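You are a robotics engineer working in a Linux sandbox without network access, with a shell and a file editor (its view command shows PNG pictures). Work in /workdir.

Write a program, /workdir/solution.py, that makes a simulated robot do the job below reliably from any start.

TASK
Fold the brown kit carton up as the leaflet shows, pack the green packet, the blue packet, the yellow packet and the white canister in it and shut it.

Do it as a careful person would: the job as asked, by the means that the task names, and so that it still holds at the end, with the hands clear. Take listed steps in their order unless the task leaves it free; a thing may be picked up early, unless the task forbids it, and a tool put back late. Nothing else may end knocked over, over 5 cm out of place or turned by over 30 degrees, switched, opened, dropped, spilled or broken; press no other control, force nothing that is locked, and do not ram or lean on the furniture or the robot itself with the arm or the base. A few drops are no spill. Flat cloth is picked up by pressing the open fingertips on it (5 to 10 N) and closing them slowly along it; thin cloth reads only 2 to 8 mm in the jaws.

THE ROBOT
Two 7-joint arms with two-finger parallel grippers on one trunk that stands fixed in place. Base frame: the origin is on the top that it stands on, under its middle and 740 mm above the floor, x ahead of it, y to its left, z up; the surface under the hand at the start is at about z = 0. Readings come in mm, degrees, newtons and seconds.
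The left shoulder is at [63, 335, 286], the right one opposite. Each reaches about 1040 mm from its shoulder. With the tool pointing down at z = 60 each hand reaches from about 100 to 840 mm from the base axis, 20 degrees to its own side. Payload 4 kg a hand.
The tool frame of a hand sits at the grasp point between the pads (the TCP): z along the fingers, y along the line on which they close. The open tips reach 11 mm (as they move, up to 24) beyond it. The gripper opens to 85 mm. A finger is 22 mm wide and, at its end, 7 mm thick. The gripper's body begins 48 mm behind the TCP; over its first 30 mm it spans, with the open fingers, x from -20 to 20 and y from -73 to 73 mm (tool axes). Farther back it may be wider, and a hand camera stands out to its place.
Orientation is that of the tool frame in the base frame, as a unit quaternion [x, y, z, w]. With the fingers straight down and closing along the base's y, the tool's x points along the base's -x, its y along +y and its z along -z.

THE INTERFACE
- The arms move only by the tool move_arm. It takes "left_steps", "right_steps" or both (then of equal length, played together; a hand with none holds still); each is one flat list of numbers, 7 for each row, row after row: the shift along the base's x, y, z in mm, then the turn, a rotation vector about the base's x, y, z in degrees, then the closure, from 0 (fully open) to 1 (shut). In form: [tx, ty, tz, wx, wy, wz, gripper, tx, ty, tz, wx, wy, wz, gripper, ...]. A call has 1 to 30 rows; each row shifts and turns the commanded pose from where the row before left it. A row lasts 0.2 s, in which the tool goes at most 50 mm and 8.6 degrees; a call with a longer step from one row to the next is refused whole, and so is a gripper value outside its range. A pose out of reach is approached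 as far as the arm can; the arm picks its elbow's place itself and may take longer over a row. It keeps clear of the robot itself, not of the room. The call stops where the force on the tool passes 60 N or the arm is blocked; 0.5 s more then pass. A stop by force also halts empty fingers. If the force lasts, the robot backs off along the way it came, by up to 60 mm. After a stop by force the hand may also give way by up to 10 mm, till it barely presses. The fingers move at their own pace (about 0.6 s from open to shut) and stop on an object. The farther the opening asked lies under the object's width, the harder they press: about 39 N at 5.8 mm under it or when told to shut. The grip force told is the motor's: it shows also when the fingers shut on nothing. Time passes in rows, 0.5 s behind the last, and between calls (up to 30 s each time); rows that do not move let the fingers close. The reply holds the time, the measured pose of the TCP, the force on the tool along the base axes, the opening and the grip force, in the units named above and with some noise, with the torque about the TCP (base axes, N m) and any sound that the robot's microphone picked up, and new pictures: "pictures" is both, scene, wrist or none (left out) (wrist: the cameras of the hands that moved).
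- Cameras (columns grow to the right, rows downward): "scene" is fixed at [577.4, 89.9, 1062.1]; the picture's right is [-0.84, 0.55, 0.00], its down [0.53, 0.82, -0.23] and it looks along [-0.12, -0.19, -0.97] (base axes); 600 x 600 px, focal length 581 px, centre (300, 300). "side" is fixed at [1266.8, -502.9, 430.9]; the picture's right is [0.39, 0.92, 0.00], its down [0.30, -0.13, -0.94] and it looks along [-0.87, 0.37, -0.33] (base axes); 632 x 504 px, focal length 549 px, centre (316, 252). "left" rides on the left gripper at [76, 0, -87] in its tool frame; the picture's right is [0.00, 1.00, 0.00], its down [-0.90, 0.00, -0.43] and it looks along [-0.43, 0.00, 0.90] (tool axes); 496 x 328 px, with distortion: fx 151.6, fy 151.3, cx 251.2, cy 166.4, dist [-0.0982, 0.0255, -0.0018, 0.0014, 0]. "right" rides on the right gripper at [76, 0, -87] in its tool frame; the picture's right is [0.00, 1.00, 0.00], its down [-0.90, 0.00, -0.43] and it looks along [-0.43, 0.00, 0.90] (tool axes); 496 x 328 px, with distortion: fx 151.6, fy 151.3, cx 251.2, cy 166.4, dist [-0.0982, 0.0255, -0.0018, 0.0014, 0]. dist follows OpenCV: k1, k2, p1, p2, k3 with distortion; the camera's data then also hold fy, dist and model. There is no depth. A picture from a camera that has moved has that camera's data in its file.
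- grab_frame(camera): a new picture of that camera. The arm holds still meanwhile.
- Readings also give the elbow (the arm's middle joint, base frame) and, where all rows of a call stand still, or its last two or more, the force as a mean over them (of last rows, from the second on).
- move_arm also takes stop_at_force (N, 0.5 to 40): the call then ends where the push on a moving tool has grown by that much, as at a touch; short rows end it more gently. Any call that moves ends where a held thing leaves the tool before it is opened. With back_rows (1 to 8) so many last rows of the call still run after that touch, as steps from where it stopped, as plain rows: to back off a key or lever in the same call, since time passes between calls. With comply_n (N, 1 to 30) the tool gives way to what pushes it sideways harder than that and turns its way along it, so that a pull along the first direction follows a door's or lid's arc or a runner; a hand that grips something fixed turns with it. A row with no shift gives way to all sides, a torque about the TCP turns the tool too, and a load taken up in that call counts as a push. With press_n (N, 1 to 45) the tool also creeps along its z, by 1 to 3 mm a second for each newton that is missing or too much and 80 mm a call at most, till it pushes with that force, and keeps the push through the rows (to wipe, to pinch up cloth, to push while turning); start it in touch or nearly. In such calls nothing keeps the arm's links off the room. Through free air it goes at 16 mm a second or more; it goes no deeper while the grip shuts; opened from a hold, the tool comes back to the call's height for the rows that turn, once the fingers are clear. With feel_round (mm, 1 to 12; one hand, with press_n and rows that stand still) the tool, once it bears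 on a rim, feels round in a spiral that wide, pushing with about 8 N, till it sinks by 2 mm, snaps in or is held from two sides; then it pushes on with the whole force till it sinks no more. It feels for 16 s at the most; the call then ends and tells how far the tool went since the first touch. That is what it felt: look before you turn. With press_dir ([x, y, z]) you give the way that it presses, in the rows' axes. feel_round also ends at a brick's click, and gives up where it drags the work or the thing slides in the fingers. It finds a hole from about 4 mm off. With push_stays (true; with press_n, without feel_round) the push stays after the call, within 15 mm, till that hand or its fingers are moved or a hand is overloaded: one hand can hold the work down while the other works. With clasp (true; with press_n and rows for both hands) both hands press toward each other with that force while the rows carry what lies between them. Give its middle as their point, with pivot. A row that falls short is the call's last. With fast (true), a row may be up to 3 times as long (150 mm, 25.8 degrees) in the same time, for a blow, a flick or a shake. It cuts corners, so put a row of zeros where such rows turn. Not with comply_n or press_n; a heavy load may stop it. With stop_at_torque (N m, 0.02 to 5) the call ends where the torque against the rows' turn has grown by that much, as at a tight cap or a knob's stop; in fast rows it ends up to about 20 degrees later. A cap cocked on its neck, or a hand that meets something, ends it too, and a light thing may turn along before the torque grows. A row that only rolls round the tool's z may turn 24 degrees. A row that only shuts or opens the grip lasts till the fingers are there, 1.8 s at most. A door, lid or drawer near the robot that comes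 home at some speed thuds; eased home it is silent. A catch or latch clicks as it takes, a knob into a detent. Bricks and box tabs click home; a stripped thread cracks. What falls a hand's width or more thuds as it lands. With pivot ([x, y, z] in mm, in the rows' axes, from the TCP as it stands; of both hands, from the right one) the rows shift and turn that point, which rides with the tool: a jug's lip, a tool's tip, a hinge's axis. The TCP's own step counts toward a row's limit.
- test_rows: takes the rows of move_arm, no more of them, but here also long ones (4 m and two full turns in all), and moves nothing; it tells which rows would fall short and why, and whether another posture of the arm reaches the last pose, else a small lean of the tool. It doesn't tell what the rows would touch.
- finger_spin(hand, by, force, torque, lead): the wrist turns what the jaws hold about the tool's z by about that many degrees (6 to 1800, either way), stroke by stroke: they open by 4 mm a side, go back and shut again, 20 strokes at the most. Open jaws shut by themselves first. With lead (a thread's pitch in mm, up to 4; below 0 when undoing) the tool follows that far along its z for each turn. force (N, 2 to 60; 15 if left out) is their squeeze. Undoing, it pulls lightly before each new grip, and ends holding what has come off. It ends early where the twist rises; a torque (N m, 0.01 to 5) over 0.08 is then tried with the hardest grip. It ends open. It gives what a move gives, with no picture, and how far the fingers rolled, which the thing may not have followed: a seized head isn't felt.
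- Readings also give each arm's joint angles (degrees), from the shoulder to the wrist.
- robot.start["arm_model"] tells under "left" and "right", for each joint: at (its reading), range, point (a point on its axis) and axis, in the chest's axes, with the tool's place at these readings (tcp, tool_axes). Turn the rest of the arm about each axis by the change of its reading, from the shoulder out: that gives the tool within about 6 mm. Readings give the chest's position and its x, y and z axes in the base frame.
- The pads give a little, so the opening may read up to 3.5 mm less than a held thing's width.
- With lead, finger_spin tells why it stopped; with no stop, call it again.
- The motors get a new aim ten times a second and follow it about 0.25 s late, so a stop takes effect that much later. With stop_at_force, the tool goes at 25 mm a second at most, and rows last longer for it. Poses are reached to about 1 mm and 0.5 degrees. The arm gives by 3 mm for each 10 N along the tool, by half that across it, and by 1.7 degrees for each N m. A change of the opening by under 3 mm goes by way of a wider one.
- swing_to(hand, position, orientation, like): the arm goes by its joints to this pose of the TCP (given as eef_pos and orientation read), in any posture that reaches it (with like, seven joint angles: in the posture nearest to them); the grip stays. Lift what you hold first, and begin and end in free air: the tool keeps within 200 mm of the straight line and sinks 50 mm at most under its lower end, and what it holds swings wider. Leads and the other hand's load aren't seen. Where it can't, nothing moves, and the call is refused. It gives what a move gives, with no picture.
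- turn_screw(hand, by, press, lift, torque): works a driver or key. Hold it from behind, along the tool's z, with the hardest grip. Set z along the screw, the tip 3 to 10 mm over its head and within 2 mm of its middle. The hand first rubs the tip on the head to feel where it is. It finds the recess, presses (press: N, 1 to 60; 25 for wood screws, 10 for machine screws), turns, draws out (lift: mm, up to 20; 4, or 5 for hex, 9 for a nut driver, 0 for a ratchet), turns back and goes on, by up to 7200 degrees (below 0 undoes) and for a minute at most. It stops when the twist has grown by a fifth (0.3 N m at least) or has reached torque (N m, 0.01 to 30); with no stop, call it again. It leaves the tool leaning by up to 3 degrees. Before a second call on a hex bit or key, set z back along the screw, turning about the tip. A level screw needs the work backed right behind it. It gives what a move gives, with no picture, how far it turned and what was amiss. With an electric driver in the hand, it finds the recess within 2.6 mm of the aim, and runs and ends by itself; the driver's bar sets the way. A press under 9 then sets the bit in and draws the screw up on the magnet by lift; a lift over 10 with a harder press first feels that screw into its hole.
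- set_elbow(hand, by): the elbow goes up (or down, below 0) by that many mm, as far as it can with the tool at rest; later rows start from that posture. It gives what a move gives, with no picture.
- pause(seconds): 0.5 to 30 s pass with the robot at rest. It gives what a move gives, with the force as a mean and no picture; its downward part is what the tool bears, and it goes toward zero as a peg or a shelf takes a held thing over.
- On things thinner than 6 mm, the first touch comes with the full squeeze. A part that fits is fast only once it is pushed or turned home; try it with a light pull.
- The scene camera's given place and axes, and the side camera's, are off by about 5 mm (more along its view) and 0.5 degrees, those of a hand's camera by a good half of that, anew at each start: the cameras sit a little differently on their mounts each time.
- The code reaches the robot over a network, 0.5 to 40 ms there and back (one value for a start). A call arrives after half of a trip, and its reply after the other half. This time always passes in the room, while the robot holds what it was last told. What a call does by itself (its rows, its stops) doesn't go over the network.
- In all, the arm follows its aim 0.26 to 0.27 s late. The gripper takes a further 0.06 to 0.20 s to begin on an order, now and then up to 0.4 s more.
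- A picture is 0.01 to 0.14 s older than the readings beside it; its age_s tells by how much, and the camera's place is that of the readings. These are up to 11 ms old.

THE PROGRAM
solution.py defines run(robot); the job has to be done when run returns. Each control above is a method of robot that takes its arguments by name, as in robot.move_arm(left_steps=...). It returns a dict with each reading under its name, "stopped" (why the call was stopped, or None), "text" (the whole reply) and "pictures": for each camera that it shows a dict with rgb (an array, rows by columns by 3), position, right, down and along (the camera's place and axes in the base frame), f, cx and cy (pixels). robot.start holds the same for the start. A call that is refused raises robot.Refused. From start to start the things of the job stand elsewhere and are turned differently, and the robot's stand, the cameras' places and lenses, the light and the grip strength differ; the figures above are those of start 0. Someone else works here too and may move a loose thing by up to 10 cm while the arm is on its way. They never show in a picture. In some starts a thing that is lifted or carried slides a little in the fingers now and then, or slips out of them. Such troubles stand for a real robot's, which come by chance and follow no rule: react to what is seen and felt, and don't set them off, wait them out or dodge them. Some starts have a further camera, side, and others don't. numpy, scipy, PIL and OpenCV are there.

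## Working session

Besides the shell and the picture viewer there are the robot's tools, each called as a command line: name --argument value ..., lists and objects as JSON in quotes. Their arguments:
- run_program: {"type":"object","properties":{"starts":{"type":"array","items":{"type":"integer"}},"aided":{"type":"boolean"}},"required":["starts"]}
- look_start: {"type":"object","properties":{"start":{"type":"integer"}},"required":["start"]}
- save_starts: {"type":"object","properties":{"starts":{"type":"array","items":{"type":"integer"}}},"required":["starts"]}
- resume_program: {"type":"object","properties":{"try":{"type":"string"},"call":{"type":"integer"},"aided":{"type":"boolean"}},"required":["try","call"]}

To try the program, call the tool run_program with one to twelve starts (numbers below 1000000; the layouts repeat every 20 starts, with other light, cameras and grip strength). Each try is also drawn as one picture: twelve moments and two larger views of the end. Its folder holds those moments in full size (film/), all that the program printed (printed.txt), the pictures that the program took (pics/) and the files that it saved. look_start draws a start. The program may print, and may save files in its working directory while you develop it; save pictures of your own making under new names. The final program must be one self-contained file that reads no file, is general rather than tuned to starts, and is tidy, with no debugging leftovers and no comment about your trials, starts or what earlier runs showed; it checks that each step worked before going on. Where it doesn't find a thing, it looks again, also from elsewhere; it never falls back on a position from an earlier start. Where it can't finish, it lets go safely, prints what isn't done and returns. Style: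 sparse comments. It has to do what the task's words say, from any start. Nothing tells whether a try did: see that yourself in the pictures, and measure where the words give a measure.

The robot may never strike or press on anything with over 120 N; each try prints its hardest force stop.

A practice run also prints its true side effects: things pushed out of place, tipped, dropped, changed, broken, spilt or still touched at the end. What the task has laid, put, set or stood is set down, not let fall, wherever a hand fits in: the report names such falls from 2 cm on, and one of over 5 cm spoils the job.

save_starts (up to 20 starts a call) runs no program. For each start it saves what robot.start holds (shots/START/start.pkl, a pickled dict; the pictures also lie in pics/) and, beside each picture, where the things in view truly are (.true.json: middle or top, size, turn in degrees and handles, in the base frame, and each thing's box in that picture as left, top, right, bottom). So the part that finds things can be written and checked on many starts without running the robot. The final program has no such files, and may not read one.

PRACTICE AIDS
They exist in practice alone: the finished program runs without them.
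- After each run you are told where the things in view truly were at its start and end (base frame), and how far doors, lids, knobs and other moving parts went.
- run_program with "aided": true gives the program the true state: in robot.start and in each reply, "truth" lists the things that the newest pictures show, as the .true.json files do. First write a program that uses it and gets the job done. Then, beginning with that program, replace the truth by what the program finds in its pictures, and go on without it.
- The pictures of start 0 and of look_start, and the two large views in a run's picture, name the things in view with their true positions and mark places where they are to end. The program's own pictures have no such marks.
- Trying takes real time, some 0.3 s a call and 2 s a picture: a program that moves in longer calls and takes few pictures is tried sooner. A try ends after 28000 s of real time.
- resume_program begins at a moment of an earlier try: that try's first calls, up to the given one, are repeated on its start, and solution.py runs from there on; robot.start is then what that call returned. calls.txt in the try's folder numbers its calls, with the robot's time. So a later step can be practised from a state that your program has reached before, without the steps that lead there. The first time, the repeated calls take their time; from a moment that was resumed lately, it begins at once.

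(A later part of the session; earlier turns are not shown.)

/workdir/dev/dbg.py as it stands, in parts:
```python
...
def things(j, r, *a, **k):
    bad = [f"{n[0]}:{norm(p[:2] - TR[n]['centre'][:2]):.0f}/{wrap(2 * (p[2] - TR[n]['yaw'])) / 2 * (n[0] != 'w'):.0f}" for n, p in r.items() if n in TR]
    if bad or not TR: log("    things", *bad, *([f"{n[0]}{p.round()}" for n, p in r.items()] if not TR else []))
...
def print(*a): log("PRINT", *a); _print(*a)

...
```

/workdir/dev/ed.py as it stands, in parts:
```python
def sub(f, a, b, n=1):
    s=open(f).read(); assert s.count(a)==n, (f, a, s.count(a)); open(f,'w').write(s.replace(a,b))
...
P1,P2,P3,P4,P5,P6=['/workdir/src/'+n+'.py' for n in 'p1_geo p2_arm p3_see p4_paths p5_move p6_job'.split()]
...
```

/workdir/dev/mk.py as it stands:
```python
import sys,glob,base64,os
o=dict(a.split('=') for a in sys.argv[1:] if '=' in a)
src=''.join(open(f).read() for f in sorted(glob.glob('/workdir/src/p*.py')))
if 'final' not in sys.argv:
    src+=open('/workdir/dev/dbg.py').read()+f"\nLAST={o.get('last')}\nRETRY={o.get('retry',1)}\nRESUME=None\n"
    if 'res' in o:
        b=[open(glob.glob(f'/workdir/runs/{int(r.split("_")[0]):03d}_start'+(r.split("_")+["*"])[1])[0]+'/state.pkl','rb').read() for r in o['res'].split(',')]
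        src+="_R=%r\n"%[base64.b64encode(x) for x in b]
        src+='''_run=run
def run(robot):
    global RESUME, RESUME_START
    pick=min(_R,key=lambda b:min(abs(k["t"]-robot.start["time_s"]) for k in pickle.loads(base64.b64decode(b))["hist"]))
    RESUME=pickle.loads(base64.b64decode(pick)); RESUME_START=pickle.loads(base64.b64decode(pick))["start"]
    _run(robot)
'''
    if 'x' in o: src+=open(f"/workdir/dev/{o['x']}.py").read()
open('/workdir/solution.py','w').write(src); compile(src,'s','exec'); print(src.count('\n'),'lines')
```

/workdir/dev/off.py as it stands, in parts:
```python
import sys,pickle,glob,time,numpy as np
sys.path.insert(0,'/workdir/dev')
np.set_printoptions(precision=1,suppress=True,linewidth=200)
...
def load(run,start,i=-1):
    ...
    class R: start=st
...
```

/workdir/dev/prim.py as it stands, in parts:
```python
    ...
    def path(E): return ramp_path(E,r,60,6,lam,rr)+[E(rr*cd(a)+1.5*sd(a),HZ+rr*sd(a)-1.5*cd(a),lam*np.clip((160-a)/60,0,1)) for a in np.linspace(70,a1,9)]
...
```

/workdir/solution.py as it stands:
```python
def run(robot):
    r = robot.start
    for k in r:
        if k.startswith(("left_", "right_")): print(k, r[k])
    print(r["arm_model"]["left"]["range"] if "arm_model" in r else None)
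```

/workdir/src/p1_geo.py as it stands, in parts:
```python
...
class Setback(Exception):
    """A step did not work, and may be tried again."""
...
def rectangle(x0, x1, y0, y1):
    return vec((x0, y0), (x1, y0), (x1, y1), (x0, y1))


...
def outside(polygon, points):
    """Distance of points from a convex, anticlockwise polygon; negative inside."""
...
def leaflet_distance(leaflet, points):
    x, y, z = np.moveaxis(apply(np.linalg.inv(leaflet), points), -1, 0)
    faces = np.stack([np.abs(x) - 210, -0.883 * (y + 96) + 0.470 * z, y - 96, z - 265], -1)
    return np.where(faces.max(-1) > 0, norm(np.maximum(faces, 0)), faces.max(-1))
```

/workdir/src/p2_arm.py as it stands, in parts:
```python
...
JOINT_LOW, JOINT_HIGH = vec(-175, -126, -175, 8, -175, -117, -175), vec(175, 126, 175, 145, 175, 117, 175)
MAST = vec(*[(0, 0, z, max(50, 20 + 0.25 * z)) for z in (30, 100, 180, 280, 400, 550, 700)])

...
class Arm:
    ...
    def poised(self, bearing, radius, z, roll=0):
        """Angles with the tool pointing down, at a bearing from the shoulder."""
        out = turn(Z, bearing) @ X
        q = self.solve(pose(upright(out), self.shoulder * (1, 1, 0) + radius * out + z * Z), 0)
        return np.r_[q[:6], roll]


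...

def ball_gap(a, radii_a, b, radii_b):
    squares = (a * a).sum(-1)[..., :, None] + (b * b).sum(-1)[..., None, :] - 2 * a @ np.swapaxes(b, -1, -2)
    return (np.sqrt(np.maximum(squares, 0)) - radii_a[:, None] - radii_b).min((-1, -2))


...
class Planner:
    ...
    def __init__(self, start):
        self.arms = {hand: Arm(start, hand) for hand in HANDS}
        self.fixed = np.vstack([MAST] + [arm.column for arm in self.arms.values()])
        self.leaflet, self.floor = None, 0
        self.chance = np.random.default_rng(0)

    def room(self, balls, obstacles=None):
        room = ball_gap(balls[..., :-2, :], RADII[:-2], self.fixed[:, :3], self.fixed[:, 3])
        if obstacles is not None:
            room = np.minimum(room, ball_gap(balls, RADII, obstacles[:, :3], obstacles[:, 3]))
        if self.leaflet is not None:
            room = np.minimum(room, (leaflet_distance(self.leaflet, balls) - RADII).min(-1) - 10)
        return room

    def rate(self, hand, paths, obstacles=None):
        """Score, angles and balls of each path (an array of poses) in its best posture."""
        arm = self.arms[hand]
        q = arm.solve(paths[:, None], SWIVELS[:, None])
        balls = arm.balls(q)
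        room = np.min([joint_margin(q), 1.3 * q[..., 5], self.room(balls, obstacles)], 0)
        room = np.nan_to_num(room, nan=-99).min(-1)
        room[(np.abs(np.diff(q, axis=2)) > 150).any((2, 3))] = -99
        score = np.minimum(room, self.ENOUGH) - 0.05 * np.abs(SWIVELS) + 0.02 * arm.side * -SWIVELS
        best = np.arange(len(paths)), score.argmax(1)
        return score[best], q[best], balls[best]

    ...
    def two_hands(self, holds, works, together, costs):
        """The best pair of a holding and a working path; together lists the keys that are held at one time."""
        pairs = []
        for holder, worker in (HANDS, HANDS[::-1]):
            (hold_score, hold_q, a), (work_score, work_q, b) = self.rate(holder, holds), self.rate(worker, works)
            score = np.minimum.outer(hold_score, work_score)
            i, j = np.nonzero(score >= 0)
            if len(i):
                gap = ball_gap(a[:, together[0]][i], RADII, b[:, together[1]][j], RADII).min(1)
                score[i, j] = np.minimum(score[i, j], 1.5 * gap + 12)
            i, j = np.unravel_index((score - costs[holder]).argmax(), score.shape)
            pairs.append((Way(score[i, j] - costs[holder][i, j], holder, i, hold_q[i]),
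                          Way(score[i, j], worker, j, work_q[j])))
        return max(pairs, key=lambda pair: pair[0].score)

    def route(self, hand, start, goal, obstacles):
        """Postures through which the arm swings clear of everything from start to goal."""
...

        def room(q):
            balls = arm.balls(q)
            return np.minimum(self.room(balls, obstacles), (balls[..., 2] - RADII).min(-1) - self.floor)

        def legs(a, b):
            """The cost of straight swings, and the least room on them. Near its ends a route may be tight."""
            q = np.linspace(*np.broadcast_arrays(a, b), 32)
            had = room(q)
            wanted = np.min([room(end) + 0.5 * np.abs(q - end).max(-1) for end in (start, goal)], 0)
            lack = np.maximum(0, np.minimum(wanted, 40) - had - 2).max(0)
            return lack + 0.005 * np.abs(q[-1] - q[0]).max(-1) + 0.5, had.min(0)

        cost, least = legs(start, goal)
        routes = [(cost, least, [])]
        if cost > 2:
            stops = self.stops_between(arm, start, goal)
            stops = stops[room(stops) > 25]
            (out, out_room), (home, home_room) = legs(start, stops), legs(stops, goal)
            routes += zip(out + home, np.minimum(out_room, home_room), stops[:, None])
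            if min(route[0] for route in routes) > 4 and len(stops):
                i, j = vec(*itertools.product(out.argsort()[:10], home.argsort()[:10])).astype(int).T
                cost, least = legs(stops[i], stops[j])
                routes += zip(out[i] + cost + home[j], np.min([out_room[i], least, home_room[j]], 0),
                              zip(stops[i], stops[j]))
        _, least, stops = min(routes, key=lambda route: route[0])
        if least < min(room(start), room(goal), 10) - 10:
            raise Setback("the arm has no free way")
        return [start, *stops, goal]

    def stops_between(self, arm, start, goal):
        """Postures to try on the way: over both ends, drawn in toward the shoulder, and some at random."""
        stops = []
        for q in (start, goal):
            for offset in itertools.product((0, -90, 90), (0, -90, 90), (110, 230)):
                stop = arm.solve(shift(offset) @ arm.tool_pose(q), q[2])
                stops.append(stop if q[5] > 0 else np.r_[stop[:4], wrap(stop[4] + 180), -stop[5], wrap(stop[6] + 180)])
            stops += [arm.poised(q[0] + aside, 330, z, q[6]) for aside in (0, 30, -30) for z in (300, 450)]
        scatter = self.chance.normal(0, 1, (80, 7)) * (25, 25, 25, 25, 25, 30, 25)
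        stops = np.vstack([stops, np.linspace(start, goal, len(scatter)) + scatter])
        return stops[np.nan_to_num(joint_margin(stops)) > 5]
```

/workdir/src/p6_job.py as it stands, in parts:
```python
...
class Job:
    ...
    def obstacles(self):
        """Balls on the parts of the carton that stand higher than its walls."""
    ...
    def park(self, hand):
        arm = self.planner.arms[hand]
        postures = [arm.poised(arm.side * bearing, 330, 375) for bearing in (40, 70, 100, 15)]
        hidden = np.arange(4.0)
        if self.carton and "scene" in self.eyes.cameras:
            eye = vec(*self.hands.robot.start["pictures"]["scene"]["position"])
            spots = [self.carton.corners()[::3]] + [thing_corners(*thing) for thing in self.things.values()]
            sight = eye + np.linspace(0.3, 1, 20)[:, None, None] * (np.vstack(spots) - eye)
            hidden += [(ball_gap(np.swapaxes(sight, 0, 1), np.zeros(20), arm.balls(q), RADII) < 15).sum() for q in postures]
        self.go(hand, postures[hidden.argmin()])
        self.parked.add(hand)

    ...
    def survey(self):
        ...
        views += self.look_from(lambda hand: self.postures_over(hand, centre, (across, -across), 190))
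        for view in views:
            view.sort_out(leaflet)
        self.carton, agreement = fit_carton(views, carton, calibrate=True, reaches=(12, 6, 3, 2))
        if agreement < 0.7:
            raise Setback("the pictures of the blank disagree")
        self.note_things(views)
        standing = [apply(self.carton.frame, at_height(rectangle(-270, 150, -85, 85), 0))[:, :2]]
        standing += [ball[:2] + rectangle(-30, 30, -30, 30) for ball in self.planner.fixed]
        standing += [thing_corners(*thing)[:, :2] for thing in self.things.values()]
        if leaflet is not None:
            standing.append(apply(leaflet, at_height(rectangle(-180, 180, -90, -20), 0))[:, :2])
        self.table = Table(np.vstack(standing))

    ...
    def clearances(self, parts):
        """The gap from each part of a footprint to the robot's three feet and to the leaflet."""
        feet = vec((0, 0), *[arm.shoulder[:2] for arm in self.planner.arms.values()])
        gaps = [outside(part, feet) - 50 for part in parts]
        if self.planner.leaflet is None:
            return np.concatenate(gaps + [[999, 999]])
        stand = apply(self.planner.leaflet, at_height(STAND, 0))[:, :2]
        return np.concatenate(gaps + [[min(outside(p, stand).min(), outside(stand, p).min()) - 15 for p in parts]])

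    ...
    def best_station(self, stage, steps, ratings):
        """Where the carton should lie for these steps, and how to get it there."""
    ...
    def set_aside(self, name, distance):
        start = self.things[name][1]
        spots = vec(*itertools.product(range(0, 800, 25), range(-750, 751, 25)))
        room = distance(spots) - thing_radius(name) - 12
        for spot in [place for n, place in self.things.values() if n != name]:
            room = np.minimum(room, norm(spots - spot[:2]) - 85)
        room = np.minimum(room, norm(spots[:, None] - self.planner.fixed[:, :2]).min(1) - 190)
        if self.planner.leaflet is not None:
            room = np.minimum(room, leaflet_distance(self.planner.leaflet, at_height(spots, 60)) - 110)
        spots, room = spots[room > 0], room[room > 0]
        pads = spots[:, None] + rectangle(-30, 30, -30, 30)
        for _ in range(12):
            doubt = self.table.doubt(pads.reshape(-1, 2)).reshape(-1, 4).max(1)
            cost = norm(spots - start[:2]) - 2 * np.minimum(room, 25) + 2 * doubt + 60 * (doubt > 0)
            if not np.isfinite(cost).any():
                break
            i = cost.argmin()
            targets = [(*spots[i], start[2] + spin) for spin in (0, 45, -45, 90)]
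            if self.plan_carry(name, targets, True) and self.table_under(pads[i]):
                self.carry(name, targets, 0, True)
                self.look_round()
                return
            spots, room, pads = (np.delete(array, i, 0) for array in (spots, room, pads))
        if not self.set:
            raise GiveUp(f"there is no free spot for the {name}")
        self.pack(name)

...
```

View /workdir/tmp/m.png

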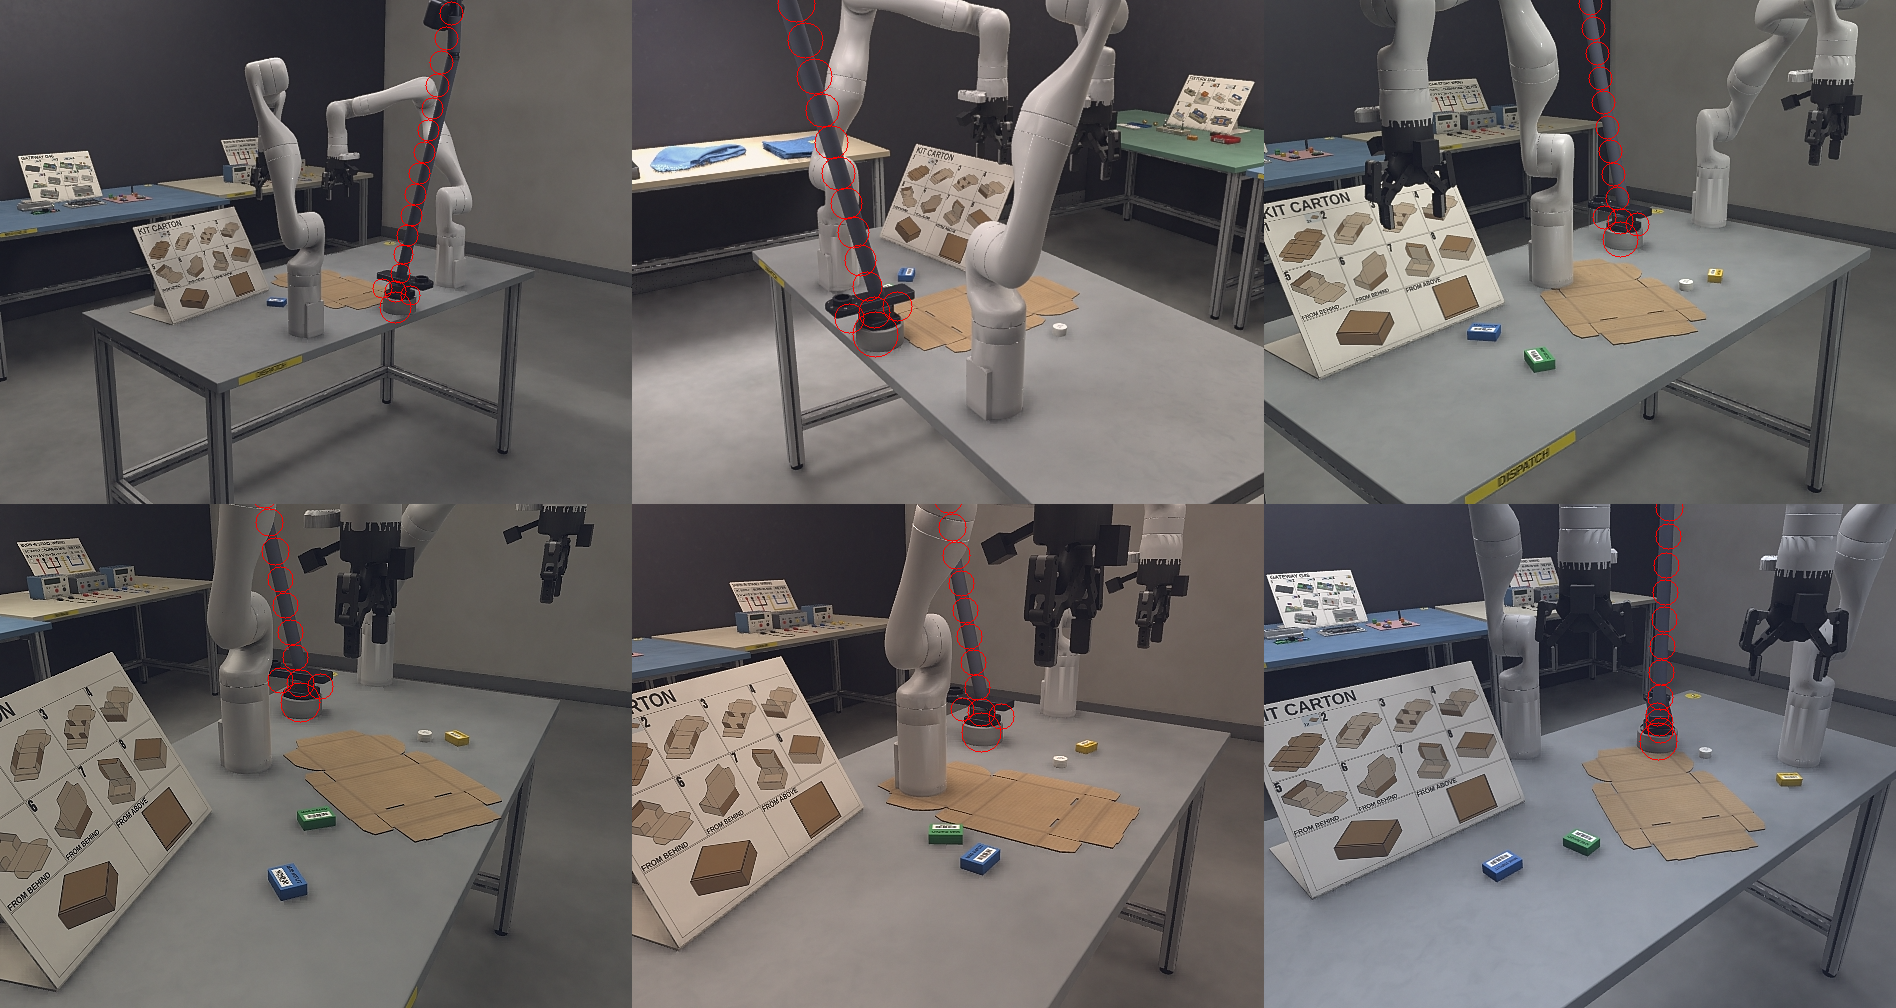

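```bash
cd /workdir; cat dev/ed.py; cat > tmp/e.py <<'E'
import sys; sys.path.insert(0,'/workdir/dev')
from ed import *
sub(P2,'''MAST = vec(*[(0, 0, z, max(50, 20 + 0.25 * z)) for z in (30, 100, 180, 280, 400, 550, 700)])''',
'''MAST = vec((0, 0, 20, 50), (55, 0, 90, 38), (-60, 0, 90, 38), (-150, 0, 850, 75),
           *[(14 - 0.21 * z, 0, z, 45) for z in range(110, 800, 75)])''')
sub(P2,'''def ball_gap(a, radii_a, b, radii_b):
    squares = (a * a).sum(-1)[..., :, None] + (b * b).sum(-1)[..., None, :] - 2 * a @ np.swapaxes(b, -1, -2)
    return (np.sqrt(np.maximum(squares, 0)) - radii_a[:, None] - radii_b).min((-1, -2))
''','''def ball_gaps(a, radii_a, b, radii_b):
    """The gap from each ball of a to the nearest ball of b."""
    squares = (a * a).sum(-1)[..., :, None] + (b * b).sum(-1)[..., None, :] - 2 * a @ np.swapaxes(b, -1, -2)
    return (np.sqrt(np.maximum(squares, 0)) - radii_b).min(-1) - radii_a
''')
sub(P2,'''        self.leaflet, self.floor = None, 0
''','''        self.feet = vec((0, 0), *[arm.shoulder[:2] for arm in self.arms.values()])
        self.leaflet, self.floor = None, 0
''')
sub(P2,'''        room = ball_gap(balls[..., :-2, :], RADII[:-2], self.fixed[:, :3], self.fixed[:, 3])
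        if obstacles is not None:
            room = np.minimum(room, ball_gap(balls, RADII, obstacles[:, :3], obstacles[:, 3]))
        if self.leaflet is not None:
            room = np.minimum(room, (leaflet_distance(self.leaflet, balls) - RADII).min(-1) - 10)
        return room
''','''        """How far each ball of an arm stays from everything else."""
        room = ball_gaps(balls, RADII, self.fixed[:, :3], self.fixed[:, 3])
        room[..., -3:] = np.inf
        if obstacles is not None:
            room = np.minimum(room, ball_gaps(balls, RADII, obstacles[:, :3], obstacles[:, 3]))
        if self.leaflet is not None:
            room = np.minimum(room, leaflet_distance(self.leaflet, balls) - RADII - 10)
        return room
''')
sub(P2,"self.room(balls, obstacles)], 0)","self.room(balls, obstacles).min(-1)], 0)")
sub(P2,"gap = ball_gap(a[:, together[0]][i], RADII, b[:, together[1]][j], RADII).min(1)","gap = ball_gaps(a[:, together[0]][i], RADII, b[:, together[1]][j], RADII).min((1, 2))")
a=open(P2).read()
i=a.index("        def room(q):"); k=a.index("    def stops_between")
a=a[:i]+'''        def room(q):
            balls = arm.balls(q)
            return np.minimum(self.room(balls, obstacles), balls[..., 2] - RADII - self.floor)

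        def legs(a, b):
            """The cost of straight swings, and how deep they cut into things. Near its ends a route may be tight."""
            q = np.linspace(*np.broadcast_arrays(a, b), 32)
            had = room(q)
            wanted = np.min([room(end) + 0.5 * np.abs(q - end).max(-1)[..., None] for end in (start, goal)], 0)
            lack = np.maximum(0, np.minimum(wanted, 40) - had - 2).max((0, -1))
            return lack + 0.005 * np.abs(q[-1] - q[0]).max(-1) + 0.5, (np.minimum(wanted, 10) - had).max((0, -1))

        routes = [(*legs(start, goal), [])]
        if routes[0][0] > 2:
            stops = self.stops_between(arm, start, goal)
            stops = stops[room(stops).min(-1) > 25]
            (out, out_cut), (home, home_cut) = legs(start, stops), legs(stops, goal)
            routes += zip(out + home, np.maximum(out_cut, home_cut), stops[:, None])
            if min(route[0] for route in routes) > 4 and len(stops):
                i, j = vec(*itertools.product(out.argsort()[:10], home.argsort()[:10])).astype(int).T
                cost, cut = legs(stops[i], stops[j])
                routes += zip(out[i] + cost + home[j], np.max([out_cut[i], cut, home_cut[j]], 0), zip(stops[i], stops[j]))
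        _, cut, stops = min(routes, key=lambda route: route[0])
        if cut > 18:
            raise Setback("the arm has no free way")
        return [start, *stops, goal]

'''+a[k:]
open(P2,'w').write(a)
sub(P6,"hidden += [(ball_gap(np.swapaxes(sight, 0, 1), np.zeros(20), arm.balls(q), RADII) < 15).sum() for q in postures]","hidden += [(ball_gaps(sight, 0, arm.balls(q), RADII).min(0) < 15).sum() for q in postures]")
sub(P6,"standing += [ball[:2] + rectangle(-30, 30, -30, 30) for ball in self.planner.fixed]","standing += [foot + rectangle(-30, 30, -30, 30) for foot in self.planner.feet]")
sub(P6,'''        feet = vec((0, 0), *[arm.shoulder[:2] for arm in self.planner.arms.values()])
        gaps = [outside(part, feet) - 50 for part in parts]''','''        gaps = [outside(part, self.planner.feet) - 50 for part in parts]''')
sub(P6,"self.planner.fixed[:, :2]).min(1) - 190","self.planner.feet).min(1) - 190")
E
python3 tmp/e.py; grep -n "ball_gap(" src/*.py; cat > tmp/a.py <<'E'
import sys; sys.path.insert(0,'/workdir/dev')
from off import *
j=load(49,0,4); a=j.planner.arms['left']; q0=vec(-71.8, 26.9, 30.1, 116.9, 131.0, -25.3, 57.7)
ob=np.vstack([j.obstacles(),j.hands.balls('right')])
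for b in (40,70,100,15):
    t=time.time(); r=j.planner.route('left',q0,a.poised(b,330,375),ob); q=np.vstack([np.linspace(x,y,30) for x,y in zip(r,r[1:])]); bl=a.balls(q)
    print(b,len(r),r[1],j.planner.room(bl,ob).min().round(),(bl[...,2]-RADII).min().round(),'%.2fs'%(time.time()-t))
for s in (18,1,3,17,5):
    j=load(49,s,9); R={}; t=time.time()
    p=j.best_station(LID_STAGE,list(LID_STEPS),R)[0]; print(s,j.carton.place,p,{str(k[0]):round(v) for k,v in R.items() if k[1:]==tuple(p)},'%.0fs'%(time.time()-t))
for s in (0,10,11,3):
    j=load(49,s,1); R={}; t=time.time()
    p=j.best_station(TRAY_STAGE,list(TRAY_STEPS),R)[0]; print(s,j.carton.place,p,[round(v) for k,v in R.items() if k[1:]==tuple(p)],'%.0fs'%(time.time()-t))
E
python3 tmp/a.py
```

```text
def sub(f, a, b, n=1):
    s=open(f).read(); assert s.count(a)==n, (f, a, s.count(a)); open(f,'w').write(s.replace(a,b))
def between(f, a, b, new):
    s=open(f).read(); i=s.index(a); j=s.index(b,i+1) if b else len(s); open(f,'w').write(s[:i]+new+s[j:])
P1,P2,P3,P4,P5,P6=['/workdir/src/'+n+'.py' for n in 'p1_geo p2_arm p3_see p4_paths p5_move p6_job'.split()]
DBG='/workdir/dev/dbg.py'
40 2 [40.   2.2  0.  91.5  0.  86.2  0. ] 129.0 113.0 0.00s
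70 2 [70.   2.2  0.  91.5  0.  86.2  0. ] 129.0 113.0 0.00s
100 2 [100.    2.2   0.   91.5   0.   86.2   0. ] 129.0 113.0 0.00s
15 2 [15.   2.2  0.  91.5  0.  86.2  0. ] 129.0 113.0 0.00s
18 [440.8 -89.   37.3] [ 410. -180.  -90.] {"('wing', -1)": 28, "('wing', 1)": 26, 'lid': 23, 'back': 28, 'flap': 28, 'pinch': 20} 7s
1 [461.3 -17.7  53.9] [375.  60. 135.] {"('wing', -1)": 27, "('wing', 1)": 24, 'back': 20, 'lid': 22, 'flap': 26, 'pinch': 28} 4s
3 [407.1 -81.5 343.7] [ 340. -220. -105.] {'lid': 26, "('wing', 1)": 27, 'pinch': 23, 'flap': 27, "('wing', -1)": 27, 'back': 27} 3s
17 [ 388.6 -285.8    3.7] [ 305. -300. -105.] {"('wing', 1)": 28, 'lid': 26, 'pinch': 20, "('wing', -1)": 28, 'flap': 20, 'back': 27} 4s
5 [456.1   7.2  35.1] [375. 100. 135.] {'lid': 22, "('wing', -1)": 27, "('wing', 1)": 24, 'back': 21, 'pinch': 26, 'flap': 26} 5s
0 [367.2 -76.8  28.8] [445.  -60.   28.8] [24, 20, 24, 26, 28, 28, 26, 26] 1s
10 [252.9 -11.6 174.5] [ 515.  -140.   174.5] [28, 26, 27, 26, 26, 28, 26, 28] 1s
11 [222.2   8.2 183.7] [ 480.  -100.   183.7] [24, 28, 27, 26, 28, 26, 26, 28] 1s
3 [ 258.  -336.7  331.5] [410.  -60.  331.5] [4, 23, 27, 27, 26, 27, 27, 28] 1s
```

```bash
cd /workdir; python3 dev/mk.py
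```

```text
1978 lines
```

run_program --starts '[0,1,3,10,17,18]' --aided true

```text
start 0: the program ran to its end; ended at 1191 s after 741 calls; force stops 0; side effects: none; picture: runs/051_start0/film.png
truly, at the start (base frame, mm): brown kit carton middle [366.0, -76.0, 2.0], turned 119.0 degrees; green packet middle [631.0, -161.0, 9.0], turned -58.0 degrees; brown kit carton inside top [365.0, -77.0, 3.0], turned 119.0 degrees; blue packet middle [534.0, -259.0, 9.0], turned -150.0 degrees; yellow packet middle [137.0, 8.0, 9.0], turned -48.0 degrees; white canister middle [191.0, 129.0, 9.0], turned -45.0 degrees; brown kit carton left side middle [422.0, -178.0, 2.0], turned to 0.0 degrees (shut 90.0, open 0.0); brown kit carton left back ear middle [338.0, -224.0, 2.0], turned to 0.0 degrees (shut 90.0, open 0.0); brown kit carton left front ear middle [508.0, -131.0, 2.0], turned to -0.0 degrees (shut 90.0, open 0.0); carton leaflet middle [444.0, -523.0, 133.0], turned 140.0 degrees; brown kit carton right front ear middle [396.0, 73.0, 2.0], turned to -0.0 degrees (shut 90.0, open 0.0); brown kit carton right side middle [310.0, 26.0, 2.0], turned to 0.0 degrees (shut 90.0, open 0.0); brown kit carton left lid wing middle [251.0, -260.0, 2.0], turned to 0.0 degrees (shut 90.0, open 0.0); brown kit carton front wall middle [451.0, -30.0, 2.0], turned to -0.0 degrees (shut 90.0, open 0.0); brown kit carton wall top middle [475.0, -16.0, 2.0], turned to -0.0 degrees (shut 90.0, open 0.0); brown kit carton inner wall middle [499.0, -3.0, 2.0], turned to -0.0 degrees (shut 90.0, open 0.0)
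truly, at the end (base frame, mm): brown kit carton middle [414.0, -270.0, 2.0], turned 10.0 degrees; green packet middle [439.0, -233.0, 12.0], turned -81.0 degrees; brown kit carton inside top [414.0, -268.0, 3.0], turned 10.0 degrees; blue packet middle [382.0, -244.0, 12.0], turned -81.0 degrees; yellow packet middle [448.0, -293.0, 12.0], turned -79.0 degrees; white canister middle [390.0, -300.0, 12.0], turned -38.0 degrees; carton leaflet middle [450.0, -559.0, 133.0], turned 144.0 degrees; brown kit carton wall top middle [426.0, -337.0, 51.0], turned to 82.4 degrees (shut 90.0, open 0.0); brown kit carton front wall middle [427.0, -341.0, 26.0], turned to 89.5 degrees (shut 90.0, open 0.0); brown kit carton inner wall middle [426.0, -334.0, 27.0], turned to 96.6 degrees (shut 90.0, open 0.0); brown kit carton left side middle [324.0, -286.0, 26.0], turned to 88.9 degrees (shut 90.0, open 0.0)
truly, parts that move: brown kit carton left side turns from 90 (shut) to 0 (open) degrees: 0 at the start, 0 to 140.2 on the way, 88.9 at the end; brown kit carton left back ear turns from 90 (shut) to 0 (open) degrees: 0 at the start, -12.2 to 153.6 on the way, 88.2 at the end; brown kit carton left front ear turns from 90 (shut) to 0 (open) degrees: -0 at the start, -12.2 to 154.6 on the way, 89.6 at the end; brown kit carton right front ear turns from 90 (shut) to 0 (open) degrees: -0 at the start, -16.5 to 153.1 on the way, 89.6 at the end; brown kit carton right side turns from 90 (shut) to 0 (open) degrees: 0 at the start, 0 to 142 on the way, 88.9 at the end; brown kit carton left lid wing turns from 90 (shut) to 0 (open) degrees: 0 at the start, 0 to 149.2 on the way, 86.7 at the end; brown kit carton front wall turns from 90 (shut) to 0 (open) degrees: -0 at the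 start, -0 to 91.6 on the way, 89.5 at the end; brown kit carton wall top turns from 90 (shut) to 0 (open) degrees: -0 at the start, -0 to 98.8 on the way, 82.4 at the end
Setback: the jaws did not get the white canister alone
Setback: the crease keeps only 50 degrees
Setback: the crease keeps only 41 degrees
Setback: the carton is not as expected
Setback: the carton is not as expected
FAILED 18 shutting the lid [] GiveUp('the carton is not as expected')

start 1: the program ran to its end; ended at 3693 s after 2541 calls; force stops 0; side effects: none; picture: runs/051_start1/film.png
truly, at the start (base frame, mm): brown kit carton middle [340.0, -9.0, 2.0], turned 149.0 degrees; green packet middle [499.0, -160.0, 9.0], turned 100.0 degrees; brown kit carton inside top [339.0, -10.0, 3.0], turned 149.0 degrees; blue packet middle [413.0, -251.0, 9.0], turned 84.0 degrees; yellow packet middle [169.0, 115.0, 9.0], turned 28.0 degrees; white canister middle [66.0, 56.0, 9.0], turned 82.0 degrees; brown kit carton inner wall middle [419.0, 121.0, 2.0], turned to -0.0 degrees (shut 90.0, open 0.0); brown kit carton wall top middle [405.0, 97.0, 2.0], turned to -0.0 degrees (shut 90.0, open 0.0); brown kit carton left front ear middle [490.0, 14.0, 2.0], turned to -0.0 degrees (shut 90.0, open 0.0); brown kit carton front wall middle [390.0, 74.0, 2.0], turned to -0.0 degrees (shut 90.0, open 0.0); carton leaflet middle [424.0, -530.0, 133.0], turned 145.0 degrees; brown kit carton right front ear middle [292.0, 135.0, 2.0], turned to -0.0 degrees (shut 90.0, open 0.0); brown kit carton left lid wing middle [331.0, -226.0, 2.0], turned to 0.0 degrees (shut 90.0, open 0.0); brown kit carton left side middle [439.0, -69.0, 2.0], turned to 0.0 degrees (shut 90.0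, open 0.0); brown kit carton left back ear middle [389.0, -151.0, 2.0], turned to 0.0 degrees (shut 90.0, open 0.0); brown kit carton right side middle [241.0, 52.0, 2.0], turned to 0.0 degrees (shut 90.0, open 0.0)
truly, at the end (base frame, mm): brown kit carton middle [385.0, 60.0, 2.0], turned -137.0 degrees; green packet middle [384.0, 19.0, 12.0], turned 134.0 degrees; brown kit carton inside top [386.0, 59.0, 3.0], turned -137.0 degrees; blue packet middle [429.0, 57.0, 12.0], turned 133.0 degrees; yellow packet middle [347.0, 59.0, 12.0], turned -47.0 degrees; white canister middle [66.0, 56.0, 9.0], turned 82.0 degrees; carton leaflet middle [424.0, -530.0, 133.0], turned 145.0 degrees
truly, parts that move: brown kit carton inner wall turns from 90 (shut) to 0 (open) degrees: -0 at the start, -0.8 to 109.3 on the way, 97.7 at the end; brown kit carton wall top turns from 90 (shut) to 0 (open) degrees: -0 at the start, -0 to 98.8 on the way, 81.4 at the end; brown kit carton left front ear turns from 90 (shut) to 0 (open) degrees: -0 at the start, -6.2 to 155 on the way, 89.6 at the end; brown kit carton front wall turns from 90 (shut) to 0 (open) degrees: -0 at the start, -0 to 91.6 on the way, 89.5 at the end; brown kit carton right front ear turns from 90 (shut) to 0 (open) degrees: -0 at the start, -20.4 to 152.9 on the way, 89.6 at the end; brown kit carton left lid wing turns from 90 (shut) to 0 (open) degrees: 0 at the start, 0 to 147.2 on the way, 85.7 at the end; brown kit carton left side turns from 90 (shut) to 0 (open) degrees: 0 at the start, 0 to 137.5 on the way, 88.9 at the end; brown kit carton left back ear turns from 90 (shut) to 0 (open) degrees: 0 at the start, -6.1 to 152.9 on the way, 87.9 at the end
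CRASH 17 packing the white canister urn carton.moved(x[:3]).bent(dict(zip(loose, x[3:])))
           ~~~~~~~~~~~~^^^^^^^
  File "solution.py", line 147, in moved
    return Carton(place, self.bends)
  File "solution.py", line 144, in __init__
    self.frame = on_table(*place)
                 ~~~~~~~~^^^^^^^^
  File "solution.py", line 77, in on_table
    return pose(turn(Z, yaw), (x, y, 0))
                ~~~~^^^^^^^^
  File "solution.py", line 56, in turn
    k = np.cross(np.eye(3), axis)
    a = moveaxis(a, axisa, -1)
    source = normalize_axis_tuple(source, a.ndim, 'source')
RecursionError: maximum recursion depth exceeded

start 3: the program ran to its end; ended at 452 s after 221 calls; force stops 0; side effects: none; picture: runs/051_start3/film.png
truly, at the start (base frame, mm): brown kit carton middle [258.0, -338.0, 2.0], turned 62.0 degrees; green packet middle [325.0, -636.0, 9.0], turned -26.0 degrees; brown kit carton inside top [257.0, -337.0, 3.0], turned 62.0 degrees; blue packet middle [169.0, -624.0, 9.0], turned 34.0 degrees; yellow packet middle [324.0, -75.0, 9.0], turned -63.0 degrees; white canister middle [308.0, -170.0, 9.0], turned -74.0 degrees; carton leaflet middle [-7.0, -706.0, 133.0], turned 93.0 degrees; brown kit carton right front ear middle [399.0, -282.0, 2.0], turned to -0.0 degrees (shut 90.0, open 0.0); brown kit carton left front ear middle [289.0, -486.0, 2.0], turned to -0.0 degrees (shut 90.0, open 0.0); brown kit carton right side middle [314.0, -236.0, 2.0], turned to 0.0 degrees (shut 90.0, open 0.0); brown kit carton left side middle [203.0, -440.0, 2.0], turned to 0.0 degrees (shut 90.0, open 0.0)
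truly, at the end (base frame, mm): brown kit carton middle [409.0, 6.0, 2.0], turned 74.0 degrees; green packet middle [325.0, -636.0, 9.0], turned -26.0 degrees; brown kit carton inside top [407.0, 7.0, 3.0], turned 74.0 degrees; blue packet middle [169.0, -624.0, 9.0], turned 34.0 degrees; yellow packet middle [250.0, -548.0, 9.0], turned -61.0 degrees; white canister middle [349.0, -550.0, 9.0], turned -75.0 degrees; carton leaflet middle [-7.0, -706.0, 133.0], turned 93.0 degrees
truly, parts that move: brown kit carton right front ear turns from 90 (shut) to 0 (open) degrees: -0 at the start, -17 to 0.4 on the way, -4.9 at the end; brown kit carton left front ear turns from 90 (shut) to 0 (open) degrees: -0 at the start, -0 to 0.2 on the way, 0.2 at the end; brown kit carton right side turns from 90 (shut) to 0 (open) degrees: 0 at the start, 0 to 142.2 on the way, 84.5 at the end; brown kit carton left side turns from 90 (shut) to 0 (open) degrees: 0 at the start, 0 to 0.4 on the way, 0.4 at the end; brown kit carton inner wall turns from 90 (shut) to 0 (open) degrees: -0 at the start, -0 to -0 on the way, 0 at the end; brown kit carton wall top turns from 90 (shut) to 0 (open) degrees: -0 at the start, -0 to -0 on the way, 0 at the end; brown kit carton front wall turns from 90 (shut) to 0 (open) degrees: -0 at the start, -0 to -0 on the way, 0 at the end; brown kit carton left back ear turns from 90 (shut) to 0 (open) degrees: 0 at the start, 0 to 0.3 on the way, 0.3 at the end
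Setback: the crease keeps only 73 degrees
Setback: the crease keeps only 72 degrees
Setback: the crease keeps only 69 degrees
Setback: the crease keeps only 78 degrees
FAILED 1 folding the sides [('side', 1), 10, 79] GiveUp('the crease keeps only 78 degrees')

start 10: the program ran to its end; ended at 1222 s after 709 calls; force stops 0; side effects: none; picture: runs/051_start10/film.png
truly, at the start (base frame, mm): brown kit carton middle [252.0, -12.0, 2.0], turned -96.0 degrees; green packet middle [184.0, 211.0, 9.0], turned -64.0 degrees; brown kit carton inside top [254.0, -12.0, 3.0], turned -96.0 degrees; blue packet middle [295.0, 233.0, 9.0], turned -148.0 degrees; yellow packet middle [165.0, -237.0, 9.0], turned -78.0 degrees; white canister middle [256.0, -218.0, 9.0], turned 127.0 degrees; brown kit carton right lid wing middle [431.0, -136.0, 2.0], turned to 0.0 degrees (shut 90.0, open 0.0); brown kit carton left lid wing middle [452.0, 74.0, 2.0], turned to 0.0 degrees (shut 90.0, open 0.0); brown kit carton left back ear middle [359.0, 94.0, 2.0], turned to 0.0 degrees (shut 90.0, open 0.0); carton leaflet middle [488.0, 373.0, 133.0], turned -80.0 degrees; brown kit carton lid flap middle [525.0, -39.0, 2.0], turned to 0.0 degrees (shut 90.0, open 0.0); brown kit carton lid middle [439.0, -30.0, 2.0], turned to -0.0 degrees (shut 90.0, open 0.0); brown kit carton right back ear middle [336.0, -137.0, 2.0], turned to 0.0 degrees (shut 90.0, open 0.0); brown kit carton back wall middle [348.0, -22.0, 2.0], turned to -0.0 degrees (shut 90.0, open 0.0); brown kit carton left side middle [263.0, 103.0, 2.0], turned to 0.0 degrees (shut 90.0, open 0.0); brown kit carton right side middle [241.0, -128.0, 2.0], turned to 0.0 degrees (shut 90.0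, open 0.0)
truly, at the end (base frame, mm): brown kit carton middle [576.0, 70.0, 2.0], turned -145.0 degrees; green packet middle [569.0, 31.0, 12.0], turned -56.0 degrees; brown kit carton inside top [577.0, 68.0, 3.0], turned -145.0 degrees; blue packet middle [615.0, 64.0, 12.0], turned -55.0 degrees; yellow packet middle [535.0, 76.0, 12.0], turned -55.0 degrees; white canister middle [583.0, 110.0, 12.0], turned -168.0 degrees; carton leaflet middle [487.0, 374.0, 133.0], turned -80.0 degrees
truly, parts that move: brown kit carton right lid wing turns from 90 (shut) to 0 (open) degrees: 0 at the start, 0 to 148.6 on the way, 86.6 at the end; brown kit carton left lid wing turns from 90 (shut) to 0 (open) degrees: 0 at the start, 0 to 147.1 on the way, 78.7 at the end; brown kit carton left back ear turns from 90 (shut) to 0 (open) degrees: 0 at the start, -11.7 to 152.4 on the way, 87 at the end; brown kit carton lid flap turns from 90 (shut) to 0 (open) degrees: 0 at the start, 0 to 79.9 on the way, 18.5 at the end; brown kit carton lid turns from 90 (shut) to 0 (open) degrees: -0 at the start, -2.3 to 62.7 on the way, 26.6 at the end; brown kit carton right back ear turns from 90 (shut) to 0 (open) degrees: 0 at the start, -16.7 to 152.5 on the way, 87.9 at the end; brown kit carton back wall turns from 90 (shut) to 0 (open) degrees: -0 at the start, -0.2 to 66.2 on the way, 20.6 at the end; brown kit carton left side turns from 90 (shut) to 0 (open) degrees: 0 at the start, 0 to 140.2 on the way, 88.9 at the end
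Setback: the green packet slipped out
Setback: the wings do not go in
Setback: the wings do not go in
Setback: the jaws did not get the front wall
Setback: the jaws did not get the front wall
FAILED 18 shutting the lid [] GiveUp('the jaws did not get the front wall')

start 17: the program ran to its end; ended at 2322 s after 2440 calls; force stops 0; side effects: none; picture: runs/051_start17/film.png
truly, at the start (base frame, mm): brown kit carton middle [269.0, -285.0, 2.0], turned 93.0 degrees; green packet middle [212.0, -477.0, 9.0], turned -148.0 degrees; brown kit carton inside top [267.0, -285.0, 3.0], turned 93.0 degrees; blue packet middle [299.0, -514.0, 9.0], turned 91.0 degrees; yellow packet middle [242.0, 63.0, 9.0], turned -104.0 degrees; white canister middle [232.0, -64.0, 9.0], turned -151.0 degrees; brown kit carton right front ear middle [361.0, -164.0, 2.0], turned to -0.0 degrees (shut 90.0, open 0.0); brown kit carton right side middle [264.0, -169.0, 2.0], turned to 0.0 degrees (shut 90.0, open 0.0); brown kit carton right back ear middle [168.0, -173.0, 2.0], turned to 0.0 degrees (shut 90.0, open 0.0); brown kit carton wall top middle [393.0, -279.0, 2.0], turned to -0.0 degrees (shut 90.0, open 0.0); brown kit carton front wall middle [365.0, -280.0, 2.0], turned to -0.0 degrees (shut 90.0, open 0.0); brown kit carton inner wall middle [420.0, -278.0, 2.0], turned to -0.0 degrees (shut 90.0, open 0.0); brown kit carton left front ear middle [372.0, -396.0, 2.0], turned to -0.0 degrees (shut 90.0, open 0.0); brown kit carton left side middle [274.0, -401.0, 2.0], turned to 0.0 degrees (shut 90.0, open 0.0); brown kit carton back wall middle [173.0, -289.0, 2.0], turned to -0.0 degrees (shut 90.0, open 0.0); brown kit carton right lid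 wing middle [74.0, -188.0, 2.0], turned to 0.0 degrees (shut 90.0, open 0.0)
truly, at the end (base frame, mm): brown kit carton middle [308.0, -302.0, 2.0], turned -15.0 degrees; green packet middle [212.0, -477.0, 9.0], turned -148.0 degrees; brown kit carton inside top [309.0, -300.0, 3.0], turned -15.0 degrees; blue packet middle [299.0, -514.0, 9.0], turned 91.0 degrees; yellow packet middle [242.0, 63.0, 9.0], turned -104.0 degrees; white canister middle [175.0, 151.0, 9.0], turned -152.0 degrees; brown kit carton wall top middle [290.0, -368.0, 51.0], turned to 81.1 degrees (shut 90.0, open 0.0); brown kit carton front wall middle [289.0, -371.0, 26.0], turned to 89.5 degrees (shut 90.0, open 0.0); brown kit carton inner wall middle [291.0, -364.0, 27.0], turned to 98.0 degrees (shut 90.0, open 0.0); brown kit carton right side middle [397.0, -325.0, 26.0], turned to 89.4 degrees (shut 90.0, open 0.0); brown kit carton left side middle [219.0, -278.0, 26.0], turned to 89.4 degrees (shut 90.0, open 0.0)
truly, parts that move: brown kit carton right front ear turns from 90 (shut) to 0 (open) degrees: -0 at the start, -13.1 to 153.3 on the way, 89.6 at the end; brown kit carton right side turns from 90 (shut) to 0 (open) degrees: 0 at the start, 0 to 140.8 on the way, 89.4 at the end; brown kit carton right back ear turns from 90 (shut) to 0 (open) degrees: 0 at the start, -13.1 to 151.4 on the way, 87.1 at the end; brown kit carton wall top turns from 90 (shut) to 0 (open) degrees: -0 at the start, -0 to 98.8 on the way, 81.1 at the end; brown kit carton front wall turns from 90 (shut) to 0 (open) degrees: -0 at the start, -0.2 to 91.7 on the way, 89.5 at the end; brown kit carton inner wall turns from 90 (shut) to 0 (open) degrees: -0 at the start, -0.5 to 109.4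 on the way, 98 at the end; brown kit carton left front ear turns from 90 (shut) to 0 (open) degrees: -0 at the start, -12.5 to 153 on the way, 89.6 at the end; brown kit carton left side turns from 90 (shut) to 0 (open) degrees: 0 at the start, 0 to 140.6 on the way, 89.4 at the end
CRASH 14 packing the green packet urn carton.moved(x[:3]).bent(dict(zip(loose, x[3:])))
           ~~~~~~~~~~~~^^^^^^^
  File "solution.py", line 147, in moved
    return Carton(place, self.bends)
  File "solution.py", line 144, in __init__
    self.frame = on_table(*place)
                 ~~~~~~~~^^^^^^^^
  File "solution.py", line 77, in on_table
    return pose(turn(Z, yaw), (x, y, 0))
                ~~~~^^^^^^^^
  File "solution.py", line 56, in turn
    k = np.cross(np.eye(3), axis)
    a = moveaxis(a, axisa, -1)
    source = normalize_axis_tuple(source, a.ndim, 'source')
RecursionError: maximum recursion depth exceeded

start 18: the program ran to its end; ended at 1143 s after 715 calls; force stops 0; side effects: none; picture: runs/051_start18/film.png
truly, at the start (base frame, mm): brown kit carton middle [407.0, -48.0, 2.0], turned 129.0 degrees; green packet middle [557.0, -217.0, 9.0], turned 176.0 degrees; brown kit carton inside top [405.0, -49.0, 3.0], turned 129.0 degrees; blue packet middle [603.0, -136.0, 9.0], turned -126.0 degrees; yellow packet middle [189.0, 29.0, 9.0], turned -33.0 degrees; white canister middle [191.0, 183.0, 9.0], turned 89.0 degrees; brown kit carton left back ear middle [405.0, -198.0, 2.0], turned to 0.0 degrees (shut 90.0, open 0.0); brown kit carton left side middle [480.0, -138.0, 2.0], turned to 0.0 degrees (shut 90.0, open 0.0); brown kit carton left lid wing middle [325.0, -249.0, 2.0], turned to 0.0 degrees (shut 90.0, open 0.0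); brown kit carton right front ear middle [410.0, 104.0, 2.0], turned to -0.0 degrees (shut 90.0, open 0.0); brown kit carton left front ear middle [555.0, -77.0, 2.0], turned to -0.0 degrees (shut 90.0, open 0.0); brown kit carton back wall middle [332.0, -108.0, 2.0], turned to -0.0 degrees (shut 90.0, open 0.0); brown kit carton inner wall middle [525.0, 48.0, 2.0], turned to -0.0 degrees (shut 90.0, open 0.0); brown kit carton wall top middle [503.0, 30.0, 2.0], turned to -0.0 degrees (shut 90.0, open 0.0); brown kit carton front wall middle [482.0, 13.0, 2.0], turned to -0.0 degrees (shut 90.0, open 0.0); brown kit carton right side middle [334.0, 43.0, 2.0], turned to 0.0 degrees (shut 90.0, open 0.0)
truly, at the end (base frame, mm): brown kit carton middle [438.0, -305.0, 2.0], turned 30.0 degrees; green packet middle [449.0, -267.0, 12.0], turned -62.0 degrees; brown kit carton inside top [437.0, -304.0, 3.0], turned 30.0 degrees; blue packet middle [399.0, -294.0, 12.0], turned -60.0 degrees; yellow packet middle [475.0, -314.0, 12.0], turned -62.0 degrees; white canister middle [423.0, -342.0, 12.0], turned 118.0 degrees; carton leaflet middle [439.0, -550.0, 133.0], turned 152.0 degrees; brown kit carton left side middle [359.0, -351.0, 26.0], turned to 88.9 degrees (shut 90.0, open 0.0); brown kit carton wall top middle [472.0, -365.0, 51.0], turned to 82.6 degrees (shut 90.0, open 0.0); brown kit carton left lid wing middle [299.0, -242.0, 87.0], turned to 85.2 degrees (shut 90.0, open 0.0); brown kit carton front wall middle [474.0, -367.0, 26.0], turned to 89.5 degrees (shut 90.0, open 0.0); brown kit carton inner wall middle [471.0, -361.0, 27.0], turned to 96.5 degrees (shut 90.0, open 0.0); brown kit carton lid flap middle [363.0, -175.0, 156.0], turned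 to 59.0 degrees (shut 90.0, open 0.0); brown kit carton left back ear middle [348.0, -277.0, 27.0], turned to 87.4 degrees (shut 90.0, open 0.0)
truly, parts that move: brown kit carton left back ear turns from 90 (shut) to 0 (open) degrees: 0 at the start, -14.1 to 152.1 on the way, 87.4 at the end; brown kit carton left side turns from 90 (shut) to 0 (open) degrees: 0 at the start, 0 to 141.3 on the way, 88.9 at the end; brown kit carton left lid wing turns from 90 (shut) to 0 (open) degrees: 0 at the start, 0 to 146.7 on the way, 85.2 at the end; brown kit carton right front ear turns from 90 (shut) to 0 (open) degrees: -0 at the start, -19 to 154.6 on the way, 89.6 at the end; brown kit carton left front ear turns from 90 (shut) to 0 (open) degrees: -0 at the start, -14.1 to 152.8 on the way, 89.6 at the end; brown kit carton back wall turns from 90 (shut) to 0 (open) degrees: -0 at the start, -0.3 to 90.6 on the way, 15.8 at the end; brown kit carton inner wall turns from 90 (shut) to 0 (open) degrees: -0 at the start, -1.3 to 107.9 on the way, 96.5 at the end; brown kit carton wall top turns from 90 (shut) to 0 (open) degrees: -0 at the start, -0 to 98.7 on the way, 82.6 at the end
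Setback: the jaws did not get the blue packet alone
Setback: the crease keeps only 51 degrees
Setback: the carton is not as expected
Setback: the carton is not as expected
Setback: the carton is not as expected
FAILED 18 shutting the lid [] GiveUp('the carton is not as expected')
```

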